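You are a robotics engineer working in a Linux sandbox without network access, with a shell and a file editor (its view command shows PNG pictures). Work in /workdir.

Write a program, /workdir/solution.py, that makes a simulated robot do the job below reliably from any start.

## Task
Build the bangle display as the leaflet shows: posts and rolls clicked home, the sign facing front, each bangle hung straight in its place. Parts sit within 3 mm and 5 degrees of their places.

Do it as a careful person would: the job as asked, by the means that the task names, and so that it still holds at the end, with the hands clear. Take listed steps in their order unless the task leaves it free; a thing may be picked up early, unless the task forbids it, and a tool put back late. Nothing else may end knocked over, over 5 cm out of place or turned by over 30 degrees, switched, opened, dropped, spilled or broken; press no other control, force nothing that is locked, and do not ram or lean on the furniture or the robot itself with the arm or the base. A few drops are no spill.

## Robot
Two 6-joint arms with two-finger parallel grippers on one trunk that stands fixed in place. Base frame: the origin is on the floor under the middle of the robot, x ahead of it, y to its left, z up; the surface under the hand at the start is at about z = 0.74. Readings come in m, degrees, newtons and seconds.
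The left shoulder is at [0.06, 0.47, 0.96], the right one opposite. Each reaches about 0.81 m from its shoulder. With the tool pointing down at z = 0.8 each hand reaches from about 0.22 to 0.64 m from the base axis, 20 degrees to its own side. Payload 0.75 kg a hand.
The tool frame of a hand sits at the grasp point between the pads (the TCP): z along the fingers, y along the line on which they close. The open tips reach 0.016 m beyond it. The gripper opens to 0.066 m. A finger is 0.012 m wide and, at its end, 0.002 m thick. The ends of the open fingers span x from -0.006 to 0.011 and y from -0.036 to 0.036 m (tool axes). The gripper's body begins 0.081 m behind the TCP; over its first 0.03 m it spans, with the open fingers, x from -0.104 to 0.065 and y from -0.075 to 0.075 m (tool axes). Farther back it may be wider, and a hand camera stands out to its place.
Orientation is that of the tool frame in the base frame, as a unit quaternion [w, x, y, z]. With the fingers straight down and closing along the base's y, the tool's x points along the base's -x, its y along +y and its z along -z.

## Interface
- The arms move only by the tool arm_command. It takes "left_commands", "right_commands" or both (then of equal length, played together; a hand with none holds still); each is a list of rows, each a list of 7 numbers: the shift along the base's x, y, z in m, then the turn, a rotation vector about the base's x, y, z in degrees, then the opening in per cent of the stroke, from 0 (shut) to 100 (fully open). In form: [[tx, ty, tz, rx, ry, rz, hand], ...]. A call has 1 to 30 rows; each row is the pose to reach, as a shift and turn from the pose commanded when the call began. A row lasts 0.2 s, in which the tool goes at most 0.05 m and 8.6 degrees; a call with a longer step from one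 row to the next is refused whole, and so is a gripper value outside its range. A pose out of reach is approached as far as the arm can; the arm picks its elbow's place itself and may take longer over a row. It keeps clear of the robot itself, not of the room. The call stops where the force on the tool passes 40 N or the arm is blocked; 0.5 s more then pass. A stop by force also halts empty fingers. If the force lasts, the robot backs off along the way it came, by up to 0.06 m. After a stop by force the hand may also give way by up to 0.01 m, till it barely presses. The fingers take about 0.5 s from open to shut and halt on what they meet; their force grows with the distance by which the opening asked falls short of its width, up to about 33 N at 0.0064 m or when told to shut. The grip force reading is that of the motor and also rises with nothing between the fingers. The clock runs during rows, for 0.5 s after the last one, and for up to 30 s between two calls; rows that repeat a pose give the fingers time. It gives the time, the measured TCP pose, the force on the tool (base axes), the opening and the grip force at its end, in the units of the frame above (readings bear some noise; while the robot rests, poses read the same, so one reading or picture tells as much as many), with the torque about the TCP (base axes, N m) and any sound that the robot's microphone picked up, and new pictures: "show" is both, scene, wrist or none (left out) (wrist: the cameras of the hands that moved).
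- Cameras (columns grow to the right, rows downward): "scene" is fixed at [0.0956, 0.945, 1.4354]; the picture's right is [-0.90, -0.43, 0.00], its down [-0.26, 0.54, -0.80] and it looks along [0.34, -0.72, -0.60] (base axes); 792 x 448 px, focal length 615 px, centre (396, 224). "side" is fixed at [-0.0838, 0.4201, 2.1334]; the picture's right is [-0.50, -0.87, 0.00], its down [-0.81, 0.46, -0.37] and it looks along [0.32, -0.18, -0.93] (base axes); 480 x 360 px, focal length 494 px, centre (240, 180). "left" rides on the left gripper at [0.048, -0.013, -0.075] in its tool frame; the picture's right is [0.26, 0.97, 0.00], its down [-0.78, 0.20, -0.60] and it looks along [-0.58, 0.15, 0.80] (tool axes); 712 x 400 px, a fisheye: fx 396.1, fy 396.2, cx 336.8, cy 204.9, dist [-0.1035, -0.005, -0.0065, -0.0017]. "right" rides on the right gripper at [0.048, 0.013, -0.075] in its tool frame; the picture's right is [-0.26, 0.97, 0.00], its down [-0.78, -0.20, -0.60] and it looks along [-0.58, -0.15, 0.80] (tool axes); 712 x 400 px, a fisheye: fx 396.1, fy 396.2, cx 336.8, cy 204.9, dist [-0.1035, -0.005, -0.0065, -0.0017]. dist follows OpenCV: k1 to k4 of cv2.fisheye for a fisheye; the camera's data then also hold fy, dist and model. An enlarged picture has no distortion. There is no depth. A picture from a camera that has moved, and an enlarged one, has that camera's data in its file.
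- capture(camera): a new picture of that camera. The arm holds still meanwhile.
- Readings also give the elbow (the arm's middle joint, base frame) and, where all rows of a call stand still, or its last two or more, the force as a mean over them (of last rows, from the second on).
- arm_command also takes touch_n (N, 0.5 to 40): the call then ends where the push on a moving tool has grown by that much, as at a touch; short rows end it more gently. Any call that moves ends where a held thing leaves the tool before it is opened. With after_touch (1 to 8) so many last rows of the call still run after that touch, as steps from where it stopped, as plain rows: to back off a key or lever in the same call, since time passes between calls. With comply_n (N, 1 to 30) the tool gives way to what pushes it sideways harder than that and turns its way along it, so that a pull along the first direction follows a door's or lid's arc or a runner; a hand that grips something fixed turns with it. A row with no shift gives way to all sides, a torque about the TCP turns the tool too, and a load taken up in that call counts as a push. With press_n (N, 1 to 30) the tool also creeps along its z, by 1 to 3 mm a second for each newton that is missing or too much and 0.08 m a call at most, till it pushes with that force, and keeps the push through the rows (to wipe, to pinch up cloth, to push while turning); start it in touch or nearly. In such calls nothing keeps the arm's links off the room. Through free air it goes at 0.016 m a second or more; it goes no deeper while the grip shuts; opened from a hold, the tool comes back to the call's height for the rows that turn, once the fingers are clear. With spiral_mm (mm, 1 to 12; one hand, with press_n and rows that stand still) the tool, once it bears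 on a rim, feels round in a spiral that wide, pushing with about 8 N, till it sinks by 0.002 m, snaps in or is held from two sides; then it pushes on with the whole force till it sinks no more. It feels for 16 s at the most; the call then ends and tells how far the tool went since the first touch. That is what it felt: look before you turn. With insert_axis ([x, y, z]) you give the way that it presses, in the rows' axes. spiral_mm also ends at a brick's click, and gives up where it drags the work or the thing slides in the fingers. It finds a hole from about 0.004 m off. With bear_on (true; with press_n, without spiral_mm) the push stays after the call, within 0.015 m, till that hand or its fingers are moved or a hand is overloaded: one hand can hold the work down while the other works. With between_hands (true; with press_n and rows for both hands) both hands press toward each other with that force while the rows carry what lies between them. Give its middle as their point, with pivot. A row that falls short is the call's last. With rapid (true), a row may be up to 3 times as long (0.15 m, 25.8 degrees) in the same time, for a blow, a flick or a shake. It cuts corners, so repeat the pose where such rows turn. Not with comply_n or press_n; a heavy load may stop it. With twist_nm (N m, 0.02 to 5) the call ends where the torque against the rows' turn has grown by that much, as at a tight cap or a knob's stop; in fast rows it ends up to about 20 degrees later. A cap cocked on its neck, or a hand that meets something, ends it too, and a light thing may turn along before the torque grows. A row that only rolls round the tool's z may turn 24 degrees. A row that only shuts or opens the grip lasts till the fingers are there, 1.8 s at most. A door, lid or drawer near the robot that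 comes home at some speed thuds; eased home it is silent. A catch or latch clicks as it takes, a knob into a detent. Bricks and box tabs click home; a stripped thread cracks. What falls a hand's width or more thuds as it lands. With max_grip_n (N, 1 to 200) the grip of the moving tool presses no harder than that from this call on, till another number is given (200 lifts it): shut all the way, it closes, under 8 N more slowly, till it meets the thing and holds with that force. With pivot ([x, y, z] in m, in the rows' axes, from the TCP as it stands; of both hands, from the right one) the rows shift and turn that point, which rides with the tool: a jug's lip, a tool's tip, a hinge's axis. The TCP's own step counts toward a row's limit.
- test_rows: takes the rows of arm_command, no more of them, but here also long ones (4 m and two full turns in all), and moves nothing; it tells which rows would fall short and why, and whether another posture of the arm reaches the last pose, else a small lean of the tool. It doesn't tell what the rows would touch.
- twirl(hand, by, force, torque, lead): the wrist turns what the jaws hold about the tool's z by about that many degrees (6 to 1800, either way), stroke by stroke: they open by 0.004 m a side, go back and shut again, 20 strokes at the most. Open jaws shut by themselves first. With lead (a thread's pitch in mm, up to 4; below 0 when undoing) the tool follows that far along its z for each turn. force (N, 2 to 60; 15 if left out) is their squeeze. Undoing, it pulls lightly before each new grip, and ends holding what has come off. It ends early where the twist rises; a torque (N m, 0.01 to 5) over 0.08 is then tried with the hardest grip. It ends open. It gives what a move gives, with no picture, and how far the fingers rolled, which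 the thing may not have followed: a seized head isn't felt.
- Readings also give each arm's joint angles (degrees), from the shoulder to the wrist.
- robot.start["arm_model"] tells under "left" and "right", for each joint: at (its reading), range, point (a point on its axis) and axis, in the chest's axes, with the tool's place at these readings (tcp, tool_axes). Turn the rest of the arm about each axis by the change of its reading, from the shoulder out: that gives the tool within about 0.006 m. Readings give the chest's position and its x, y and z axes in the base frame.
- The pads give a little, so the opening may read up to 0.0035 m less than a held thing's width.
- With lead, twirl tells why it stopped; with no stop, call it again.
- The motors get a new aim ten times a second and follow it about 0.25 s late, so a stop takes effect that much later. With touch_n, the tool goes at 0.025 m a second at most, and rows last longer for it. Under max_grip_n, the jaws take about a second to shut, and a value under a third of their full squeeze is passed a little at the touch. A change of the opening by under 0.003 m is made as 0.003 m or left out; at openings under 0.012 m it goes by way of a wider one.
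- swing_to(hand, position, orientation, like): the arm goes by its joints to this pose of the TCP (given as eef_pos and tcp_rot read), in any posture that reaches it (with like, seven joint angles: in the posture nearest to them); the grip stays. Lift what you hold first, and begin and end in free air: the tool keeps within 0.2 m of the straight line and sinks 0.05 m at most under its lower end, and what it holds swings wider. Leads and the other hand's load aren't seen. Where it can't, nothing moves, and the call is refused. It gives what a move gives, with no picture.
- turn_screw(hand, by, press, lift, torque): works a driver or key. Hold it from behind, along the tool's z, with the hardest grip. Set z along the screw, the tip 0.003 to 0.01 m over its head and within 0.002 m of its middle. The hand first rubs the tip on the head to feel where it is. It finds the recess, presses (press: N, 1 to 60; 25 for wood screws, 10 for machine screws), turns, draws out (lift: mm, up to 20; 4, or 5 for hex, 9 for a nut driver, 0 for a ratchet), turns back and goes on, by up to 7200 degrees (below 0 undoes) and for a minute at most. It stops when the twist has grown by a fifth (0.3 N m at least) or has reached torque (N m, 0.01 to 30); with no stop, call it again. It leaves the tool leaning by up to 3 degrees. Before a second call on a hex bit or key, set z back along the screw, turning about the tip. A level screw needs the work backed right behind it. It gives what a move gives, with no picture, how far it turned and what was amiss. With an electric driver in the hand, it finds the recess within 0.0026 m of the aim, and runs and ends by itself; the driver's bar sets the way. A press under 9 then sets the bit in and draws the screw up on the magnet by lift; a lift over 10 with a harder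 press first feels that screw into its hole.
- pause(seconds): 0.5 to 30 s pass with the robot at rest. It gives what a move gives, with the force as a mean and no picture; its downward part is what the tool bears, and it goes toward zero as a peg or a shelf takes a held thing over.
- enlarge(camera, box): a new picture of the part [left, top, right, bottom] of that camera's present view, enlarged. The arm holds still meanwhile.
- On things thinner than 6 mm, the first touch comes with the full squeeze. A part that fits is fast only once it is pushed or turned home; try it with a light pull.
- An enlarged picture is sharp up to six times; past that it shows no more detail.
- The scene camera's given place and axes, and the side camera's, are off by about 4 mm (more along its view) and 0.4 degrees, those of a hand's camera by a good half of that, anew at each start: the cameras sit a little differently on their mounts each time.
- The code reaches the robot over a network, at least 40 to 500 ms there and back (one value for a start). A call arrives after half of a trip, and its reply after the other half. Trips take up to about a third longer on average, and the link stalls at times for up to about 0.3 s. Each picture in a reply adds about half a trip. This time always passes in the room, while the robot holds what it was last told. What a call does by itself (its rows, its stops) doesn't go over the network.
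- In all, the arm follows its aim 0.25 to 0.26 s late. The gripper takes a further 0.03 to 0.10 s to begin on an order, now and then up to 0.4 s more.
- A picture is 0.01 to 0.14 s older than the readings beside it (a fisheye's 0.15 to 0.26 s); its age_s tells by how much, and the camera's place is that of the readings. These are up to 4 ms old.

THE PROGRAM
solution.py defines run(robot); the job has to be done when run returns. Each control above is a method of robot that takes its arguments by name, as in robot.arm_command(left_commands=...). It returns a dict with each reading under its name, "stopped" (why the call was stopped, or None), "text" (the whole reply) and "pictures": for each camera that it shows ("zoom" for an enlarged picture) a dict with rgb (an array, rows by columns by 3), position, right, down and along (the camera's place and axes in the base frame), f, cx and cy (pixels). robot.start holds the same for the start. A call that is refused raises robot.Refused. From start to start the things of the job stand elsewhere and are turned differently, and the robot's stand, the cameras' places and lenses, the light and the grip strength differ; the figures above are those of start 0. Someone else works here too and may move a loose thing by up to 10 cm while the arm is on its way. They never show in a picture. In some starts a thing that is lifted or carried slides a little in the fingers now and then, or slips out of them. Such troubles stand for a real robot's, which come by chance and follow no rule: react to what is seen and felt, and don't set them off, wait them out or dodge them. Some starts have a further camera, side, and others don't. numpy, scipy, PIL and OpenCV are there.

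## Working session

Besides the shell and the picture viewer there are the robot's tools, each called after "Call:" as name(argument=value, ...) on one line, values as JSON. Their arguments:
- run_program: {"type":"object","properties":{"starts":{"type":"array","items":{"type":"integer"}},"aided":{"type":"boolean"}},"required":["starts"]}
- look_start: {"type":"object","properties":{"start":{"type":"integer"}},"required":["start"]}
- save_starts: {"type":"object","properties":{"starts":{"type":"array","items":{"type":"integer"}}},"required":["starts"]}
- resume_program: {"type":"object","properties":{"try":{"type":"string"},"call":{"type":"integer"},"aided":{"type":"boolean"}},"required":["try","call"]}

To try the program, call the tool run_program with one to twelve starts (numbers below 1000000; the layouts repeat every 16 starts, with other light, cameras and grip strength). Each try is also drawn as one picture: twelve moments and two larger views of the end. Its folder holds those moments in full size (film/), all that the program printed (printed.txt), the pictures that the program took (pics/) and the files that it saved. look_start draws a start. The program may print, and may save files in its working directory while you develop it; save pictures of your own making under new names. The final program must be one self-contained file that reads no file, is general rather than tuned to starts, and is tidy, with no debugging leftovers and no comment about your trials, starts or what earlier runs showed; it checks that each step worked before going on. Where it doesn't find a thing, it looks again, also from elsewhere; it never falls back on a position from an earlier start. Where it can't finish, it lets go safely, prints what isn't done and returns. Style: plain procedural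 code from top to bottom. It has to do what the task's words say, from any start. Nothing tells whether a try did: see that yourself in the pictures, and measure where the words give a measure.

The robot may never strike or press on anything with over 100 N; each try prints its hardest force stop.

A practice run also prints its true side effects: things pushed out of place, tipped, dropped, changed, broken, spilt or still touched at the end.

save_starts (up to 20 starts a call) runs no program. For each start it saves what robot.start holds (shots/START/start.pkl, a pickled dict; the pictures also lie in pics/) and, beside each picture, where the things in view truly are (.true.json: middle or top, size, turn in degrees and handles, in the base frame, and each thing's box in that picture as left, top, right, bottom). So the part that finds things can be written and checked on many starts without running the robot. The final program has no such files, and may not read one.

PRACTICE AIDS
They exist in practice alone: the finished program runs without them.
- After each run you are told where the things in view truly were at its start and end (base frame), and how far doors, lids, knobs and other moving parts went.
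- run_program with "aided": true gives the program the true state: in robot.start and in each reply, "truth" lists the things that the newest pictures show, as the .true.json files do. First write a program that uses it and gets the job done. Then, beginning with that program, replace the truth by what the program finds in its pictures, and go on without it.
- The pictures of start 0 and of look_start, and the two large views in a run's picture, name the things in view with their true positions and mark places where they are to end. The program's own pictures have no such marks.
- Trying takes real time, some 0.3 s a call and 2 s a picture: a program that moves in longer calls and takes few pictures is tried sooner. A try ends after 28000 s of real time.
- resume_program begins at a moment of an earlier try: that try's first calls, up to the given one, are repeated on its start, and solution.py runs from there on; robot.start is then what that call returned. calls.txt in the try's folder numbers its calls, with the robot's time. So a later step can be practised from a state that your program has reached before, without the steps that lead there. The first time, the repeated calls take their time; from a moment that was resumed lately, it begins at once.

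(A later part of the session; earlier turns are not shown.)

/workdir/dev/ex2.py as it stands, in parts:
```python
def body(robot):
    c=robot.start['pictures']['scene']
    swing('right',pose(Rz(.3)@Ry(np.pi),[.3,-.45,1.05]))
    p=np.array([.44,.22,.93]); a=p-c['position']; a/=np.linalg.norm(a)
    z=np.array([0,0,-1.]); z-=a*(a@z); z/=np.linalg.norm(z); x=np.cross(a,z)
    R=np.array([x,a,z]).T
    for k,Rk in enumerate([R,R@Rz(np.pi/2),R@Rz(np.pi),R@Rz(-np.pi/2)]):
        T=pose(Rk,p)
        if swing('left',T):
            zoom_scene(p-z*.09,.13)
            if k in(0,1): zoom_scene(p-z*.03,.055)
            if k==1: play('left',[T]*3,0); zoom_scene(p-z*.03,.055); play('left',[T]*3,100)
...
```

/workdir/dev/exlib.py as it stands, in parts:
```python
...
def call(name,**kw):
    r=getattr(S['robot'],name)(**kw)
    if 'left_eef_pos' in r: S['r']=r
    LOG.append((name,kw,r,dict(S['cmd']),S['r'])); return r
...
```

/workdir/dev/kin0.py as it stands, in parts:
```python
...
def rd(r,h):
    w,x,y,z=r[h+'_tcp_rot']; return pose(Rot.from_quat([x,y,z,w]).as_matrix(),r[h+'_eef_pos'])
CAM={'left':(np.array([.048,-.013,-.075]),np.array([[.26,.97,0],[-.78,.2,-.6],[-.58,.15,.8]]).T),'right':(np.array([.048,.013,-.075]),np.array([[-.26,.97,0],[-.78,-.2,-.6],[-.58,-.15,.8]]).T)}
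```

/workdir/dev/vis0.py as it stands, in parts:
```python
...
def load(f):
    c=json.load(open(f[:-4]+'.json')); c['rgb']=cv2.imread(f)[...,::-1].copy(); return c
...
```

View /tmp/a.png

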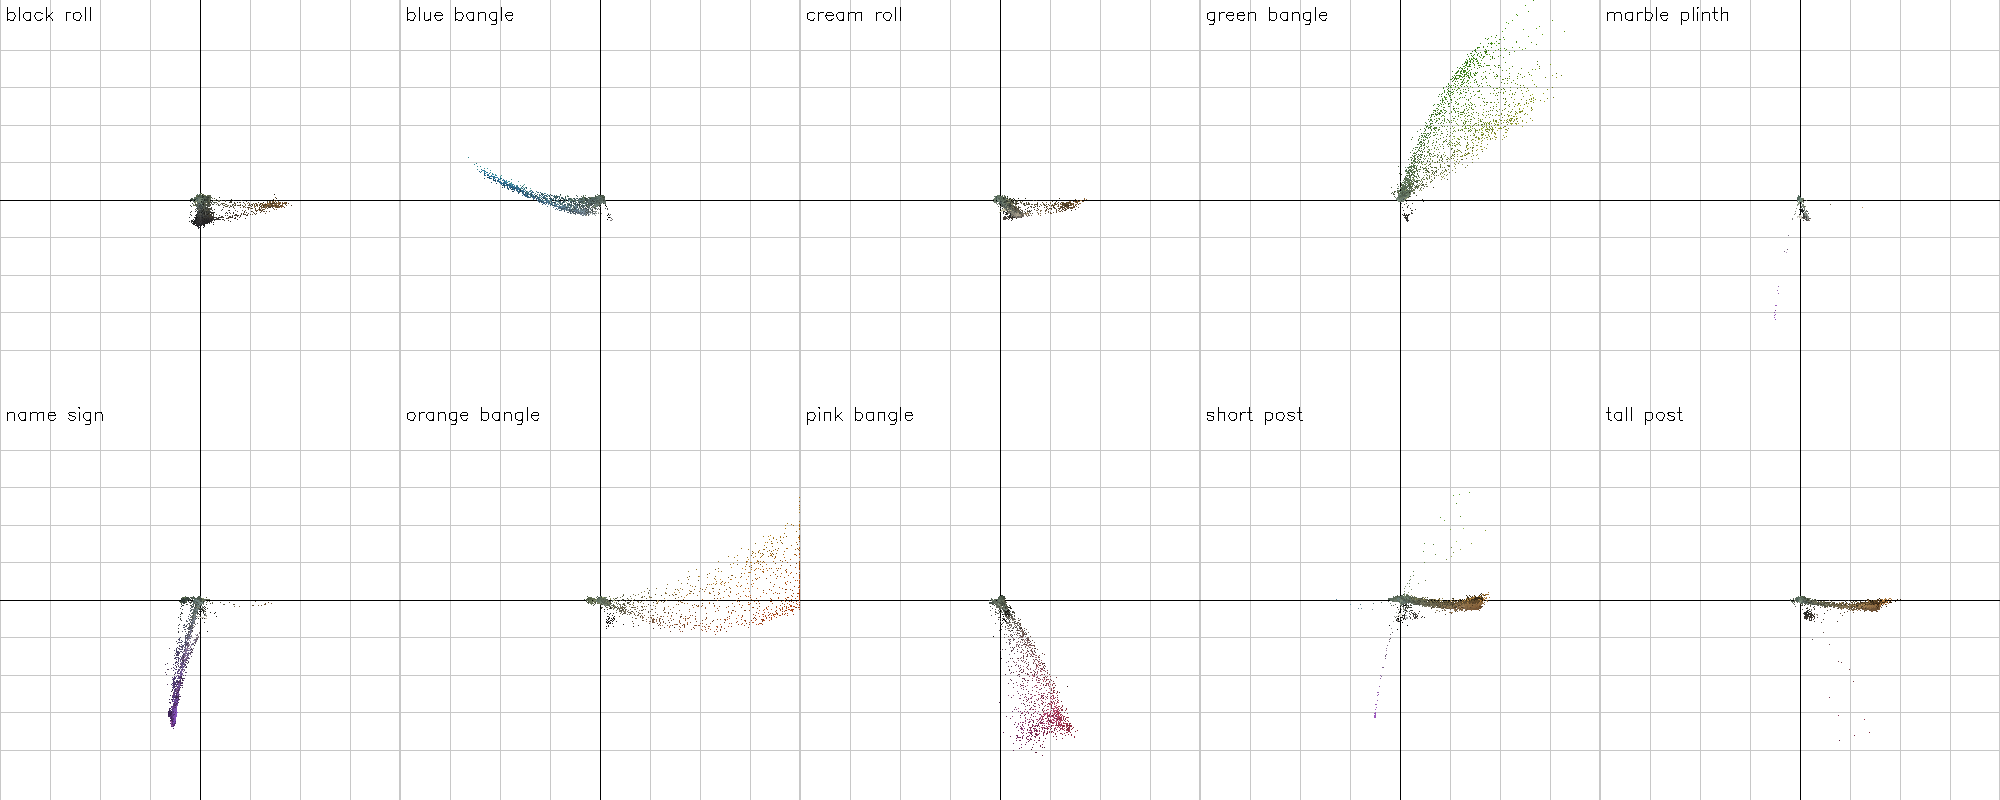

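```bash
cd /workdir; mkdir -p src; cat > src/a_head.py <<'E'
"""Builds the bangle display: sign, posts, rolls, then the four bangles."""
import cv2
import numpy as np
from scipy.spatial import ConvexHull
from scipy.spatial.transform import Rotation

# ---------------------------------------------------------------- poses

X, Y, Z = np.eye(3)
MM, DEG = 0.001, np.pi / 180
RANDOM = np.random.default_rng(0)


def pose(R=np.eye(3), p=(0, 0, 0)):
    T = np.eye(4)
    T[:3, :3], T[:3, 3] = R, p
    return T


def shift(*p):
    return pose(p=p)


def turn(vector):
    return cv2.Rodrigues(np.asarray(vector, float))[0]


def turn_of(R):
    return Rotation.from_matrix(R[:3, :3]).as_rotvec()


def inverse(T):
    return pose(T[:3, :3].T, -T[:3, :3].T @ T[:3, 3])


def carry(T, points):
    return np.asarray(points) @ T[:3, :3].T + T[:3, 3]


def unit(v):
    return v / (np.linalg.norm(v, axis=-1, keepdims=True) + 1e-12)


def axes(y, z):
    z = unit(np.asarray(z, float))
    x = unit(np.cross(y, z))
    return np.column_stack([x, np.cross(z, x), z])


def moved(T, offset):
    return pose(T[:3, :3], T[:3, 3] + offset)


def twisted(T, twist, pivot):
    """T shifted by twist[:3] and turned by twist[3:] about the pivot, all in base axes."""
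    R = turn(twist[3:])
    return pose(R @ T[:3, :3], pivot + twist[:3] + R @ (T[:3, 3] - pivot))


def twist_between(A, B, pivot=None):
    pivot = A[:3, 3] if pivot is None else pivot
    D = B @ inverse(A)
    return np.r_[carry(D, pivot) - pivot, turn_of(D)]


def apart(A, B):
    twist = twist_between(A, B)
    return np.linalg.norm(twist[:3]), np.linalg.norm(twist[3:])


def between(A, B, share):
    return twisted(A, twist_between(A, B) * share, A[:3, 3])


def spread(metres, radians):
    return np.diag(np.r_[np.ones(3) * metres, np.ones(3) * radians] ** 2)


def ramp(value, low, high):
    return np.clip((value - low) / (high - low), 0, 1)

E
cat > src/b_shapes.py <<'E'

# ---------------------------------------------------------------- shapes (given in mm)


def solid(corners, colour=None):
    """A convex solid: its edges, the two faces at each edge, and all its face planes."""
    corners = np.asarray(corners, float) * MM
    hull = ConvexHull(corners)
    planes = hull.equations
    edges = np.array([(face[k - 1], face[k - 2], i, j)
                      for i, (face, beside) in enumerate(zip(hull.simplices, hull.neighbors))
                      for k, j in enumerate(beside) if j > i and planes[i, :3] @ planes[j, :3] < 0.99999])
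    return dict(kind="solid", colour=colour, corners=corners, a=corners[edges[:, 0]], b=corners[edges[:, 1]],
                one=planes[edges[:, 2]], other=planes[edges[:, 3]], planes=np.unique(planes.round(7), axis=0))


def block(levels, colour=None):
    """Levels: height, size along x, size along y."""
    return solid([(i * a / 2, j * b / 2, z) for z, a, b in levels for i in (-1, 1) for j in (-1, 1)], colour)


def slab(levels, colour=None):
    """Levels: height, from x, to x, from y, to y."""
    return solid([(x, y, z) for z, x0, x1, y0, y1 in levels for x in (x0, x1) for y in (y0, y1)], colour)


def hole(x, a, b, z, facing=1):
    rim = np.array([(x - a / 2, -b / 2, z), (x + a / 2, -b / 2, z), (x + a / 2, b / 2, z), (x - a / 2, b / 2, z)]) * MM
    return dict(kind="hole", a=rim, b=np.roll(rim, -1, 0), facing=facing)


def post(a, b, length):
    neck = length - TENON
    return [block([(0, a - 3, b - 3), (3, a, b), (neck, a, b)], "wood"),
            block([(neck, a - 4, b - 4), (length - 3, a - 4, b - 4), (length, a - 7, b - 7)], "wood")]


def roll(colour, a, b):
    around = np.arange(24) * np.pi / 12
    bar = [(r * np.cos(t), y, 25 + r * np.sin(t)) for y, r in ((-80, 11), (-78, 13), (78, 13), (80, 11)) for t in around]
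    return [solid(bar, colour), block([(0, a + 8, b + 8), (14, a + 8, b + 8)], "wood"), hole(0, a - 3, b - 3, 0, -1)]


def bangle(colour):
    around = np.arange(48) * np.pi / 24
    return [dict(kind="ring", colour=colour, middle=RING * np.column_stack([np.cos(around), 0 * around, np.sin(around)]))]


def fingers(opening):
    shapes = []
    for side in (-1, 1):
        for levels in FINGER:
            shapes.append(slab([(z, x0, x1, side * (y0 + opening / MM / 2), side * (y1 + opening / MM / 2))
                                for z, x0, x1, y0, y1 in levels], "black"))
    return shapes


TENON, RING, TUBE = 10, 0.034, 0.0048
FINGER = [[(15.5, -2, 10, 0, 1), (-12, -11.5, 15.5, 2.3, 13.5), (-35, -19.7, 20, 4.3, 23.5)],
          [(-35, -19.7, 20, 4.3, 23.5), (-48, -25, 30, 5.5, 26), (-57, -24, 29, 6.2, 26), (-62, -18, 21, 7, 26)],
          [(-62, -18, 21, 7, 26), (-74, -18, 21, 7, 26)]]
SHAPES = {
    "plinth": [block([(0, 140, 170), (24, 140, 170)], "marble"),
               hole(-54, 13.2, 81.2, 24), hole(-20, 15, 19, 24), hole(45, 17, 25, 24)],
    "sign": [block([(0, 12, 80), (40, 12, 80)], "purple")],
    "short post": post(14, 18, 100),
    "tall post": post(16, 24, 175),
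    "black roll": roll("black", 14, 18),
    "cream roll": roll("cream", 16, 24),
    **{colour + " bangle": bangle(colour) for colour in ("blue", "orange", "green", "pink")},
}

E
cat > src/d_vision.py <<'E'

# ---------------------------------------------------------------- fitting shapes to pictures

# Ranges of greenness, warmth and lightness (logarithms), each taken against the table's.
COLOURS = {
    "marble": ((-0.25, -0.065), (-0.22, 0.33), (-0.75, 2)),
    "cream": ((-0.25, -0.055), (-0.08, 0.40), (-0.70, 2)),
    "black": ((-0.28, -0.055), (-0.30, 0.30), (-5, -0.40)),
    "wood": ((-0.18, 0.10), (0.33, 1.05), (-2, 2)),
    "purple": ((-2, -0.30), (-0.60, -0.03), (-3, 2)),
    "pink": ((-2, -0.30), (0.0, 1.20), (-3, 2)),
    "orange": ((-0.45, 0.55), (0.90, 5), (-3, 2)),
    "green": ((0.17, 3), (-0.10, 1.70), (-3, 2)),
    "blue": ((-0.20, 0.35), (-3, -0.26), (-3, 2)),
    "table": ((-0.05, 0.10), (-0.28, 0.28), (-3, 2)),
}


def prepare(picture, table_colour=None):
    """Adds the colour layers; returns the table's colour, against which they are taken."""
    rgb = picture["rgb"].astype(np.float32)
    r, g, b = np.moveaxis(np.log(cv2.GaussianBlur(rgb, (0, 0), 0.6) + 6), 2, 0)
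    tone = np.dstack([g - (r + b) / 2, r - b, (r + g + b) / 3])
    table = (tone[..., 0] > 0.09) & (tone[..., 0] < 0.35) & (abs(tone[..., 1]) < 0.45) & (tone[..., 2] > 4)
    if table.mean() > 0.04 or table_colour is None:
        table_colour = np.median(tone[table], axis=0) if table.any() else np.array([0.13, 0, 5])
    picture["tone"] = tone - table_colour.astype(np.float32)
    picture["lab"] = cv2.cvtColor(rgb / 255, cv2.COLOR_RGB2Lab)
    picture["layers"] = {}
    return table_colour


def layer(picture, colour):
    """How much each pixel looks like that colour, from 0 to 1."""
    if colour not in picture["layers"]:
        like = 1
        for k, ((low, high), soft) in enumerate(zip(COLOURS[colour], (0.025, 0.08, 0.2))):
            value = picture["tone"][..., k]
            like = like * ramp(value, low - soft, low + soft) * ramp(-value, -high - soft, -high + soft)
        picture["layers"][colour] = like.astype(np.float32)
    return picture["layers"][colour]


def project(picture, points):
    x, y, z = np.moveaxis(carry(inverse(picture["T"]), points), -1, 0)
    if "dist" in picture:
        off = np.maximum(np.hypot(x, y), 1e-9)
        angle = np.arctan2(off, z)
        bent = np.minimum(angle, 1.2) ** 2
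        scale = angle * np.polyval(np.r_[picture["dist"][::-1], 1], bent) / off
    else:
        scale = 1 / np.maximum(z, 1e-3)
    return np.stack([picture["cx"] - 0.5 + picture["f"] * scale * x,
                     picture["cy"] - 0.5 + picture.get("fy", picture["f"]) * scale * y], -1)


def sample(image, pixels, outside=0):
    pixels = pixels.astype(np.float32).reshape((-1, pixels.shape[-2], 2) if pixels.ndim > 2 else (-1, 1, 2))
    return cv2.remap(image, pixels[..., 0], pixels[..., 1], cv2.INTER_LINEAR, borderValue=outside)


def screened(shape, eye, points, margin):
    """Which of the points lie behind the shape, grown by the margin, as seen from the eye."""
    rays = points - eye
    if shape["kind"] == "ring":
        along = (shape["middle"] - eye) @ rays.T / (rays ** 2).sum(1)
        miss = np.linalg.norm(eye + along[..., None] * rays - shape["middle"][:, None], axis=2)
        return ((miss < TUBE + margin) & (along > 0) & (along < 1 - 2 * TUBE / np.linalg.norm(rays, axis=1))).any(0)
    if shape["kind"] == "hole":
        return np.zeros(len(points), bool)
    normals, offsets = shape["planes"][:, :3], shape["planes"][:, 3]
    slope = rays @ normals.T
    meet = (margin - normals @ eye - offsets) / np.where(abs(slope) < 1e-12, 1e-12, slope)
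    return np.where(slope < 0, meet, 0).max(1).clip(0) < np.where(slope >= 0, meet, 1).min(1).clip(max=1)


def outline(shape, eye, step):
    """Points on the shape's visible edges, the way each runs, the way out, and which are folds."""
    if shape["kind"] == "ring":
        middle = shape["middle"]
        way = unit(np.roll(middle, -1, 0) - np.roll(middle, 1, 0))
        out = unit(np.cross(way, middle - eye))
        keep = np.tile(abs((way * unit(middle - eye)).sum(1)) < 0.97, 2)
        points, out = np.r_[middle + TUBE * out, middle - TUBE * out], np.r_[out, -out]
        return points[keep], np.r_[way, way][keep], out[keep], np.zeros(keep.sum(), bool)
    if shape["kind"] == "hole":
        keep = np.full(4, (eye[2] - shape["a"][0, 2]) * shape["facing"] > 0.15 * np.linalg.norm(eye - shape["a"][0]))
        out, fold = np.cross(Z, shape["b"] - shape["a"]), ~keep
        step = step / 2
    else:
        one, other = (shape[k][:, :3] @ eye + shape[k][:, 3] > 0 for k in ("one", "other"))
        fold = one & other & ((shape["one"][:, :3] * shape["other"][:, :3]).sum(1) < 0.3)
        keep, out = fold | (one ^ other), shape["one"][:, :3] + shape["other"][:, :3]
    a, b = shape["a"][keep], shape["b"][keep]
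    marks = np.r_[0, np.cumsum(np.linalg.norm(b - a, axis=1))]
    at = np.arange(step / 2, marks[-1], step)
    k = np.searchsorted(marks, at) - 1
    way = unit(b - a)[k]
    return a[k] + way * (at - marks[k])[:, None], way, out[keep][k], fold[keep][k]


def edge_profiles(picture, group, others, reach):
    """For points on the group's edges: how much the picture looks like that edge, across it.

    group and others are lists of (shapes, pose); the others only screen the group.
    """
    eye = picture["T"][:3, 3]
    across = np.arange(-reach - 3, reach + 3.01, 0.5)
    found = []
    for shapes, T in group:
        step = max(np.linalg.norm(eye - T[:3, 3]) * 3.5 / picture["f"], 0.0012)
        for shape in shapes:
            points, way, out, fold = outline(shape, carry(inverse(T), eye), step)
            points, way, out = carry(T, points), way @ T[:3, :3].T, out @ T[:3, :3].T
            keep = np.ones(len(points), bool)
            for screens, margin in ((group, -0.0002), (others, 0.0012)):
                for screen_shapes, S in screens:
                    back = inverse(S)
                    for screen in screen_shapes:
                        keep[keep] &= ~screened(screen, carry(back, eye), carry(back, points[keep]), margin)
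            if keep.any():
                keep &= sample(picture["free"], project(picture, points)).ravel() > 0.99
            if not keep.any():
                continue
            points, way, out, fold = points[keep], way[keep], out[keep], fold[keep]
            pixel = project(picture, points)
            along = unit(project(picture, points + 1e-4 * way) - pixel)
            normal = along[:, ::-1] * [1, -1]
            normal *= np.sign(((project(picture, points + 1e-4 * out) - pixel) * normal).sum(1))[:, None]
            line = pixel[:, None] + across[:, None] * normal[:, None]
            lab = sum(sample(picture["lab"], line + k * along[:, None]) for k in (-1.3, 0, 1.3)) / 3
            change = (lab[:, 8:-4] + lab[:, 7:-5] - lab[:, 5:-7] - lab[:, 4:-8]) / 2
            strength = np.linalg.norm(change * [1, 1.3, 1.3], axis=2)
            if shape["kind"] == "hole":
                trust = (change[..., 0] < 0) * 1.0
            else:
                like = sample(layer(picture, shape["colour"]), line)
                inside = np.maximum(like[:, :-12], like[:, 2:-10])
                beyond = np.minimum(like[:, 12:], like[:, 10:-2])
                trust = np.where(fold[:, None], 0.5 * np.minimum(inside, beyond),
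                                 (0.1 + 0.9 * inside) * (1 - 0.6 * beyond))
            trust = trust * (sample(picture["free"], line)[:, 6:-6] > 0.5)
            found.append((points, pixel, normal, strength, trust * strength / (strength + 5), fold))
    return [np.concatenate(column) for column in zip(*found)]


def edge_slopes(picture, points, pixel, normal, pivot):
    """How far each edge point goes across its edge, in pixels, for each part of a twist."""
    pull = np.stack([((project(picture, points + 1e-5 * e) - pixel) * normal).sum(1) / 1e-5 for e in np.eye(3)], 1)
    return np.hstack([pull, np.cross(points - pivot, pull)])


def best_twist(scores, slopes, middle, doubt, reach):
    """The twist that lays most points on edges, by a random search that narrows down."""
    rows, width = np.arange(len(scores))[:, None], scores.shape[1]
    root, weigh = np.linalg.cholesky(doubt), np.linalg.inv(doubt)
    tries = middle + RANDOM.normal(size=(1200, 6)) @ root.T * 1.2
    tries[0] = 0
    for blur in (reach / 4, reach / 6, reach / 9, reach / 14, reach / 20):
        wide = cv2.dilate(scores.astype(np.float32), np.ones((1, 2 * int(blur) + 1)))
        wide = np.pad(cv2.GaussianBlur(wide, (8 * int(blur + 1) + 1, 1), 1 + blur), ((0, 0), (1, 1)))
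        place = (2 * slopes @ tries.T + width / 2 + 1).astype(int).clip(0, width + 1)
        merit = wide[rows, place].mean(0) - 0.002 * (((tries - middle) @ weigh) * (tries - middle)).sum(1)
        best = tries[np.argsort(-merit)[:30]]
        scatter = np.linalg.inv(weigh * 3 + slopes.T @ slopes / len(slopes) / (0.5 * blur + 0.3) ** 2)
        tries = np.r_[best, np.repeat(best, 20, 0) + RANDOM.normal(size=(600, 6)) @ np.linalg.cholesky(scatter).T]
    return best[0]


def fit(pictures, group, others, doubt, pivot):
    """Moves the group as a whole onto its edges in the pictures.

    doubt is the covariance of its twist about the pivot. Returns the motion, the share of the
    outline that was found, and the doubt that is left.
    """
    motion, reach, left, share = pose(), 40.0, doubt, 0.0
    weigh = np.linalg.inv(doubt)
    for stage in range(5):
        placed = [(shapes, motion @ T) for shapes, T in group]
        centre = carry(motion, pivot)
        parts = []
        for picture in pictures:
            found = edge_profiles(picture, placed, others + picture.get("screens", []), reach)
            if found:
                parts.append([edge_slopes(picture, *found[:3], centre), *found[3:]])
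        if sum(len(part[0]) for part in parts) < 10:
            return pose(), 0.0, doubt
        slopes, strength, scores, fold = (np.concatenate(column) for column in zip(*parts))
        back = -twist_between(pose(), motion, pivot)
        if stage < 2:
            search = doubt if stage == 0 else doubt / 6
            width = float(np.clip(2.5 * np.sqrt(((slopes @ search) * slopes).sum(1).mean()), 5, reach))
            few = slice(None, None, len(slopes) // 350 + 1)
            twist = best_twist(scores[few], slopes[few], back if stage == 0 else back / 3, search, width)
            reach = 14.0 if stage == 0 else 4.0
        else:
            across = np.arange(-reach, reach + 0.01, 0.5)[1:-1]
            peak = (strength[:, 1:-1] >= strength[:, :-2]) & (strength[:, 1:-1] > strength[:, 2:])
            rows = np.arange(len(slopes))
            k = (peak * scores[:, 1:-1] * np.exp(-0.5 * (across / 2) ** 2)).argmax(1)
            a, b, c = (strength[rows, k + i] for i in range(3))
            gap = across[k] + 0.25 * np.clip((a - c) / np.minimum(a - 2 * b + c, -1e-6), -1, 1)
            score = scores[rows, k + 1] * peak[rows, k]
            twist = np.zeros(6)
            for _ in range(5):
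                miss = gap - slopes @ twist
                weight = score / (1 + (miss / 1.2) ** 2) ** 2
                known = slopes.T @ (slopes * weight[:, None]) * 0.5
                left = np.linalg.inv(known + weigh)
                twist = left @ (slopes.T @ (weight * gap) * 0.5 + weigh @ back)
            share = ((abs(miss) < 1.5) & (score > 0.2))[~fold].mean() if not fold.all() else 0.0
        motion = twisted(motion, twist, centre)
    return motion, share, left

E
cat > dev/lib.py <<'E'
import sys,glob,json,pickle
for f in sorted(glob.glob('/workdir/src/*.py')): exec(compile(open(f).read(),f,'exec'))
from PIL import Image
np.set_printoptions(suppress=True,linewidth=200,precision=2)
def campose(c): return pose(Rotation.from_matrix(np.array([c['right'],c['down'],c['along']]).T).as_matrix(),c['position'])
def rd(r,h):
    w,x,y,z=r[h+'_tcp_rot']; return pose(Rotation.from_quat([x,y,z,w]).as_matrix(),r[h+'_eef_pos'])
def loadpic(f):
    c=json.load(open(f[:-4]+'.json')); c['rgb']=cv2.imread(f)[...,::-1].copy(); c['T']=campose(c); prepare(c); c['free']=np.ones(c['rgb'].shape[:2],np.float32); return c
def truth(s):
    th={}
    for c in ['scene','side','left','right']:
        for t in json.load(open(f'/workdir/shots/{s}/pics/000_{c}.true.json'))['things']: th[t['name']]=t
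    return th
def draw(im,c,group,col=(255,0,0),k=1,others=[]):
    f=edge_profiles(c,group,others,2)
    if f:
      for u in (f[1]+.5)*k-.5:
        x,y=int(round(u[0])),int(round(u[1]))
        if 0<=x<im.shape[1]-1 and 0<=y<im.shape[0]-1: im[y:y+1+(k>1),x:x+1+(k>1)]=col
def finger_free(c,Ttool,w,grow=7):
    m=np.zeros(c['rgb'].shape[:2],np.uint8)
    for s in fingers(w):
        P=(s['a'][:,None]+np.linspace(0,1,6)[:,None]*(s['b']-s['a'])[:,None]).reshape(-1,3)
        cv2.fillConvexPoly(m,cv2.convexHull(project(c,carry(Ttool,P)).clip(-2000,2000).astype(np.int32)),1)
    if 'dist' in c:
        yy,xx=np.mgrid[:m.shape[0],:m.shape[1]]; m[np.hypot(xx-c['cx'],yy-c['cy'])>365]=1
    return 1-cv2.dilate(m,np.ones((2*grow+1,)*2)).astype(np.float32)
def tile(ims,n,f='/tmp/a.png',scale=1):
    h=max(i.shape[0] for i in ims); w=max(i.shape[1] for i in ims)
    ims=[np.pad(i,((0,h-i.shape[0]),(0,w-i.shape[1]),(0,0))) for i in ims]; ims+=[ims[0]*0]*(-len(ims)%n)
    im=np.vstack([np.hstack(ims[k:k+n]) for k in range(0,len(ims),n)])
    if scale!=1: im=cv2.resize(im,None,fx=scale,fy=scale,interpolation=cv2.INTER_AREA)
    Image.fromarray(im).save(f)
E
cat > dev/an6.py <<'E'
exec(open('dev/lib.py').read())
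import time
D=[]; ims=[]
for s in [3,4]:
  L=pickle.load(open(f'runs/005_start{s}/log.pkl','rb')); P=truth(s)['marble plinth']['centre']; TP=shift(P[0],P[1],.74)
  for name,kw,r in L:
    if 'left_eef_pos' in r: last=r
    if name=='capture':
        h=kw['camera']; c=r['pictures'][h]; c['T']=campose(c); prepare(c); Tt=rd(last,h); c['free']=finger_free(c,Tt,.066); t=time.time()
        m,sh,left=fit([c],[(SHAPES['plinth'],TP)],[],spread(.005,2.5*DEG),Tt[:3,3])
        Tc=inverse(m)@c['T']; Ttrue=inverse(m)@Tt; tw=twist_between(Tt,Ttrue); R=Tt[:3,:3]
        print(s,h[0],'%.2f'%sh,'W',tw[:3]*1e3,tw[3:]/DEG,'tool',R.T@tw[:3]*1e3,R.T@tw[3:]/DEG,'sd',np.sqrt(np.diag(left)).max().round(4),np.round(last[h+'_joint angles']).astype(int)[[0,1,3,4,5,6]],'%.2fs'%(time.time()-t))
        D.append((s,h,last[h+'_joint angles'],Tt,Ttrue,sh,left,c['T'])); c['T']=Tc; im=c['rgb'].copy(); im[c['free']<.5]//=2; draw(im,c,[(SHAPES['plinth'],TP)]); ims.append(im)
pickle.dump(D,open('/tmp/kin.pkl','wb')); tile(ims[2:60:10],2)
E
python3 dev/an6.py
```

```text
3 l 0.99 W [-1.18 -1.62  0.28] [-1.51  1.55  3.13] tool [-0.8  -1.85  0.11] [ 2.32 -1.24 -2.75] sd 0.004 [ 44  31  74  12  83 -18] 0.04s
3 l 0.99 W [-1.7  -1.62  0.25] [-1.63  1.6   2.97] tool [-0.55 -2.28  0.26] [ 2.28 -1.27 -2.69] sd 0.0045 [ 44  29  73  12  83 -18] 0.04s
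3 l 0.87 W [-2.97  1.88 -5.39] [-1.34  1.73  2.93] tool [ 4.4  -1.65  4.4 ] [ 1.52  1.81 -2.79] sd 0.0034 [ 78  37  73 -21  79  53] 0.04s
3 l 0.97 W [-3.56  3.45 -2.52] [-1.65  1.97  2.91] tool [ 1.74 -5.24  0.65] [ 2.41 -0.58 -2.98] sd 0.0045 [ 71  13 104 -39  66 -19] 0.04s
3 l 1.00 W [-1.8   0.74 -2.85] [-1.62  1.44  2.66] tool [ 0.22 -2.05  2.77] [ 2.22 -1.17 -2.35] sd 0.005 [ 57  35  64 -12  90 -26] 0.04s
3 l 1.00 W [-1.29 -1.22  1.44] [-1.13  2.14  2.32] tool [ 0.89 -1.71 -1.23] [ 2.5   1.31 -1.81] sd 0.0055 [ 56  50  37   8 105  29] 0.04s
3 l 0.92 W [-2.86  0.86 -1.09] [-1.44  1.85  3.57] tool [ 2.05 -2.36  0.62] [ 2.08  0.05 -3.73] sd 0.0038 [ 59  21  97 -10  59  -1] 0.04s
3 l 1.00 W [-0.64 -1.7   1.14] [-1.15  1.78  2.16] tool [ 0.5  -2.   -0.58] [ 2.3   0.98 -1.7 ] sd 0.0063 [ 47  51  31  23 109  38] 0.04s
3 l 0.99 W [ 4.9  -0.34  2.36] [-1.45  2.28  3.43] tool [-2.55 -4.36 -2.07] [ 1.74  0.79 -3.93] sd 0.0056 [44 26 93 48 46 51] 0.04s
3 l 1.00 W [4.86 0.65 1.67] [-1.67  2.7   3.29] tool [-2.53 -4.49 -0.54] [ 0.84  0.25 -4.48] sd 0.0062 [ 54   6 112  42  21  77] 0.04s
3 l 0.86 W [-4.22  4.5  -5.47] [-1.41  1.64  3.24] tool [ 5.37 -5.52  2.94] [ 2.08  1.18 -3.07] sd 0.0041 [ 82  20 105 -39  68  27] 0.04s
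3 l 0.99 W [ 1.87  3.36 -4.22] [-2.31  2.51  2.61] tool [-3.3  -3.33  3.25] [-0.62 -1.26 -4.06] sd 0.0067 [  61   21   92  -44   38 -124] 0.04s
3 l 0.98 W [-2.67 -0.59 -0.35] [-1.58  1.72  2.91] tool [-0.16 -2.75  0.14] [ 2.23 -1.06 -2.8 ] sd 0.005 [ 54  21  86  -6  76 -25] 0.04s
3 l 1.00 W [-0.14  0.11 -4.32] [-1.38  1.9   2.02] tool [-2.29 -1.16  3.47] [ 2.3  -1.54 -1.39] sd 0.0071 [ 69  38  55 -33 102 -45] 0.04s
3 l 1.00 W [ 0.75  4.33 -7.35] [-1.94  2.08  2.23] tool [-5.28 -3.8   5.57] [ 1.11 -2.57 -2.29] sd 0.0068 [ 79  35  72 -58  85 -75] 0.04s
3 r 0.98 W [-0.21 -3.59 -7.06] [-1.8   0.3   1.36] tool [-4.1  -5.03  4.53] [ 2.08 -0.4  -0.84] sd 0.0087 [51 26 70 25 68 79] 0.04s
3 r 1.00 W [-0.24 -2.65 -6.81] [-1.78  0.26  1.22] tool [-3.56 -4.4   4.62] [ 2.   -0.44 -0.74] sd 0.0079 [51 26 69 25 68 79] 0.04s
3 r 0.86 W [-1.01 -4.36 -5.64] [-1.37  0.17  1.34] tool [-2.48 -5.6   3.79] [ 1.81  0.01 -0.63] sd 0.0074 [46 43 42 30 94 65] 0.04s
3 r 0.94 W [-0.09 -6.28 -3.8 ] [-1.89  0.67  1.47] tool [ 3.07 -6.62  0.76] [ 1.2   1.89 -1.09] sd 0.0038 [ 54   4 119  22  37  14] 0.04s
3 r 0.99 W [ 2.45 -5.7  -3.7 ] [-2.1   0.42  0.95] tool [ 1.42 -5.75  4.13] [ 1.42  1.63 -0.91] sd 0.0054 [62 28 69 -1 89 22] 0.04s
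3 r 0.97 W [ 1.43 -6.16 -3.64] [-1.75  0.77  1.11] tool [-1.42 -6.66  2.61] [ 1.84  1.07 -0.61] sd 0.0044 [53 45 51 14 88 46] 0.04s
3 r 0.92 W [-0.63 -4.72 -6.91] [-1.45  0.45  1.63] tool [ 0.17 -7.61  3.55] [ 1.54  1.14 -1.14] sd 0.0038 [ 53  13 107  31  39  35] 0.04s
3 r 0.88 W [ 1.79 -6.02 -7.89] [-1.91  0.27  1.23] tool [-0.75 -9.2   4.06] [ 1.7   0.92 -1.22] sd 0.0033 [ 60  15 113  17  22  45] 0.04s
3 r 0.87 W [ 3.11 -7.37 -8.04] [-2.05 -0.19  1.16] tool [-1.74 -9.64  5.72] [ 1.82  0.28 -1.47] sd 0.0038 [ 66  18 101  -2  41  66] 0.04s
3 r 1.00 W [ 6.59 -5.18 -1.31] [-2.57  0.07 -0.02] tool [6.5  0.79 5.4 ] [-1.5   1.36 -1.59] sd 0.0048 [ 64  19 100 -45  55 -49] 0.04s
3 r 0.99 W [ 3.53 -1.62 -6.71] [-1.7  -0.71 -0.07] tool [-7.32  0.79  2.42] [ 0.11 -1.57 -0.95] sd 0.004 [  38   15  121  -70  -35 -158] 0.05s
3 r 1.00 W [ 4.7  -2.17 -4.95] [-1.68 -0.47 -0.18] tool [-6.97  0.15  1.67] [ 0.69 -1.51 -0.55] sd 0.0039 [  43   16  119  -80  -30 -169] 0.05s
3 r 0.95 W [ 5.93 -2.51 -3.56] [-2.58 -0.37 -0.11] tool [0.16 3.73 6.34] [-1.73 -0.45 -1.9 ] sd 0.0073 [  68   20   91  -54   51 -105] 0.04s
3 r 1.00 W [ 6.43 -3.21 -3.37] [-2.29 -0.95 -0.23] tool [-0.98  5.29  5.84] [-1.62 -0.3  -1.86] sd 0.0057 [ 67  20 103 -72  37 -93] 0.04s
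3 r 0.99 W [ 2.81 -7.55 -2.8 ] [-2.37  0.59  0.99] tool [ 3.55 -7.    3.33] [ 1.2   2.06 -1.12] sd 0.0045 [63 19 87 -4 76 17] 0.04s
4 l 0.91 W [1.47 6.08 0.9 ] [3.73 0.4  2.97] tool [ 4.58  4.02 -1.66] [-1.37  2.64 -3.76] sd 0.0044 [ 36  31  71  11  86 -25] 0.04s
4 l 0.91 W [ 2.05  6.4  -0.65] [3.49 0.62 2.6 ] tool [ 4.54  4.99 -0.35] [-1.11  2.66 -3.32] sd 0.0046 [ 36  30  71  11  86 -26] 0.05s
4 l 0.83 W [3.38 3.96 2.47] [ 0.98 -1.58  2.38] tool [-1.1   5.64 -0.35] [-2.05 -0.02 -2.22] sd 0.0039 [ 71  31  85 -23  72  49] 0.04s
4 l 0.84 W [5.35 2.31 5.14] [ 0.06 -1.67  2.98] tool [ 4.73  6.08 -0.97] [-0.64  2.01 -2.69] sd 0.0051 [ 60   9 110 -40  60 -26] 0.04s
4 l 1.00 W [4.71 6.2  7.24] [ 3.3  -1.21  2.75] tool [ 7.17  6.01 -5.07] [-0.88  3.47 -2.66] sd 0.0057 [ 49  32  68 -13  87 -33] 0.04s
4 l 0.99 W [ 2.26  5.95 -0.47] [ 3.53 -1.03  2.56] tool [0.68 6.33 0.52] [-2.88  0.69 -3.36] sd 0.0056 [ 49  46  43   6 103  22] 0.04s
4 l 0.86 W [3.41 4.95 2.5 ] [ 2.19 -0.01  2.89] tool [ 2.87  5.54 -1.88] [-1.12  2.37 -2.51] sd 0.0042 [ 49  19 100  -9  56 -11] 0.04s
4 l 0.97 W [ 1.76  6.54 -3.01] [4.29 0.01 2.92] tool [-0.77  7.27  1.22] [-2.73  0.29 -4.4 ] sd 0.0066 [ 40  52  28  23 113  31] 0.04s
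4 l 0.98 W [0.9  1.25 6.41] [-0.31 -3.12  3.84] tool [ 5.4   1.06 -3.62] [ 0.33  1.6  -4.68] sd 0.0065 [ 62  59  28 -40 111 -61] 0.04s
4 l 0.99 W [-4.72  2.58 -4.87] [ 2.23  2.53 -0.29] tool [0.22 6.81 2.49] [-2.95  0.32 -1.63] sd 0.0066 [35 28 90 48 53 45] 0.04s
4 l 0.97 W [-3.33 -3.92 -5.  ] [ 1.45  3.21 -1.1 ] tool [2.08 4.19 5.43] [-3.45  0.46 -1.22] sd 0.0074 [ 42   6 113  53  29  59] 0.04s
4 l 0.79 W [2.08 2.87 5.94] [-0.37 -1.98  2.9 ] tool [ 2.24  5.76 -3.12] [-1.73  0.97 -2.92] sd 0.0044 [ 73  14 114 -42  61  23] 0.04s
4 l 0.96 W [ 0.89  0.89 -1.71] [-0.37 -0.3   2.47] tool [-1.06 -1.02  1.53] [ 1.62  0.17 -1.92] sd 0.007 [  52   18   96  -39   31 -134] 0.04s
4 l 0.91 W [5.02 5.32 1.43] [ 2.63 -0.94  1.92] tool [ 4.45  5.94 -0.65] [-1.25  2.58 -1.81] sd 0.0055 [ 44  19  87  -6  75 -34] 0.04s
4 l 0.99 W [2.99 2.07 3.39] [ 0.17 -2.42  3.22] tool [ 4.22  2.56 -0.65] [-0.18  1.88 -3.57] sd 0.0067 [ 61  32  66 -34  94 -49] 0.04s
4 r 1.00 W [ 3.86 -2.42 -4.35] [-2.18 -0.68  3.22] tool [-5.34 -2.21  2.49] [ 2.63 -0.26 -2.94] sd 0.0062 [52 38 51 21 76 70] 0.04s
4 r 1.00 W [ 4.08 -0.75 -5.05] [-2.02 -0.77  3.01] tool [-5.24 -1.08  3.75] [ 2.4  -0.25 -2.81] sd 0.0064 [52 38 50 21 76 70] 0.04s
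4 r 1.00 W [ 3.42 -1.46 -5.54] [-2.02 -0.79  2.99] tool [-5.43 -0.85  3.78] [ 2.32 -0.81 -2.76] sd 0.0072 [50 47 34 23 82 85] 0.04s
4 r 0.88 W [ 1.88  0.96 -1.46] [-2.24 -0.36  3.62] tool [-1.79 -0.51  1.76] [ 1.51  1.97 -3.48] sd 0.0038 [ 52  16 103  21  43  15] 0.04s
4 r 0.96 W [ 4.16 -1.67 -2.05] [-2.23 -0.01  2.36] tool [-2.31 -3.85  2.03] [ 1.93  1.31 -2.26] sd 0.0055 [ 60  49  32  -1 105  20] 0.04s
4 r 0.86 W [ 2.25  0.54 -4.88] [-2.09 -0.83  4.07] tool [-2.44 -1.88  4.44] [ 2.23  1.24 -3.88] sd 0.0037 [52 25 89 28 45 38] 0.04s
4 r 0.86 W [ 1.52  1.06 -3.86] [-2.33 -0.48  3.58] tool [-0.85 -1.06  4.06] [ 1.72  1.47 -3.66] sd 0.0033 [58 26 95 16 29 45] 0.04s
4 r 0.86 W [ 4.62 -0.89 -3.34] [-2.19 -0.6   2.94] tool [-3.55 -2.42  3.85] [ 1.74  0.26 -3.27] sd 0.0039 [65 36 69 -5 66 50] 0.04s
4 r 0.97 W [5.89 0.07 0.09] [-2.66 -0.66  1.43] tool [ 3.36 -3.3   3.55] [-0.37  1.43 -2.72] sd 0.0046 [ 61  32  80 -42  59 -57] 0.04s
4 r 0.95 W [ 8.36  3.29 -6.33] [-2.25 -2.32  1.01] tool [-6.01  5.27  7.54] [ 0.34 -1.64 -2.94] sd 0.0036 [  40   25  104  -79  -32 -147] 0.05s
4 r 0.99 W [ 7.56  3.35 -3.31] [-1.45 -1.99  1.4 ] tool [-4.96  4.69  5.73] [ 0.71 -0.79 -2.63] sd 0.0036 [  44   26  102  -92  -29 -154] 0.05s
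4 r 0.92 W [ 7.32 -1.02  0.02] [-3.02 -1.58  2.01] tool [4.11 3.14 5.27] [-0.76  0.84 -3.79] sd 0.0071 [  64   33   70  -48   54 -115] 0.04s
4 r 0.98 W [7.64 0.33 1.08] [-2.9  -1.34  0.82] tool [4.59 3.5  5.13] [-1.27 -0.07 -3.04] sd 0.0052 [  64   32   84  -62   38 -106] 0.04s
4 r 0.95 W [ 5.67 -1.83  1.68] [-2.93 -0.14  3.29] tool [-2.56 -5.48 -1.37] [ 2.08  1.86 -3.41] sd 0.0052 [60 32 65 -3 84 14] 0.04s
4 r 0.99 W [8.3  0.76 3.5 ] [-2.97 -1.33  1.08] tool [ 5.33 -6.16  3.93] [-0.02  1.6  -3.04] sd 0.004 [ 63  17 110 -66  44 -26] 0.04s
```

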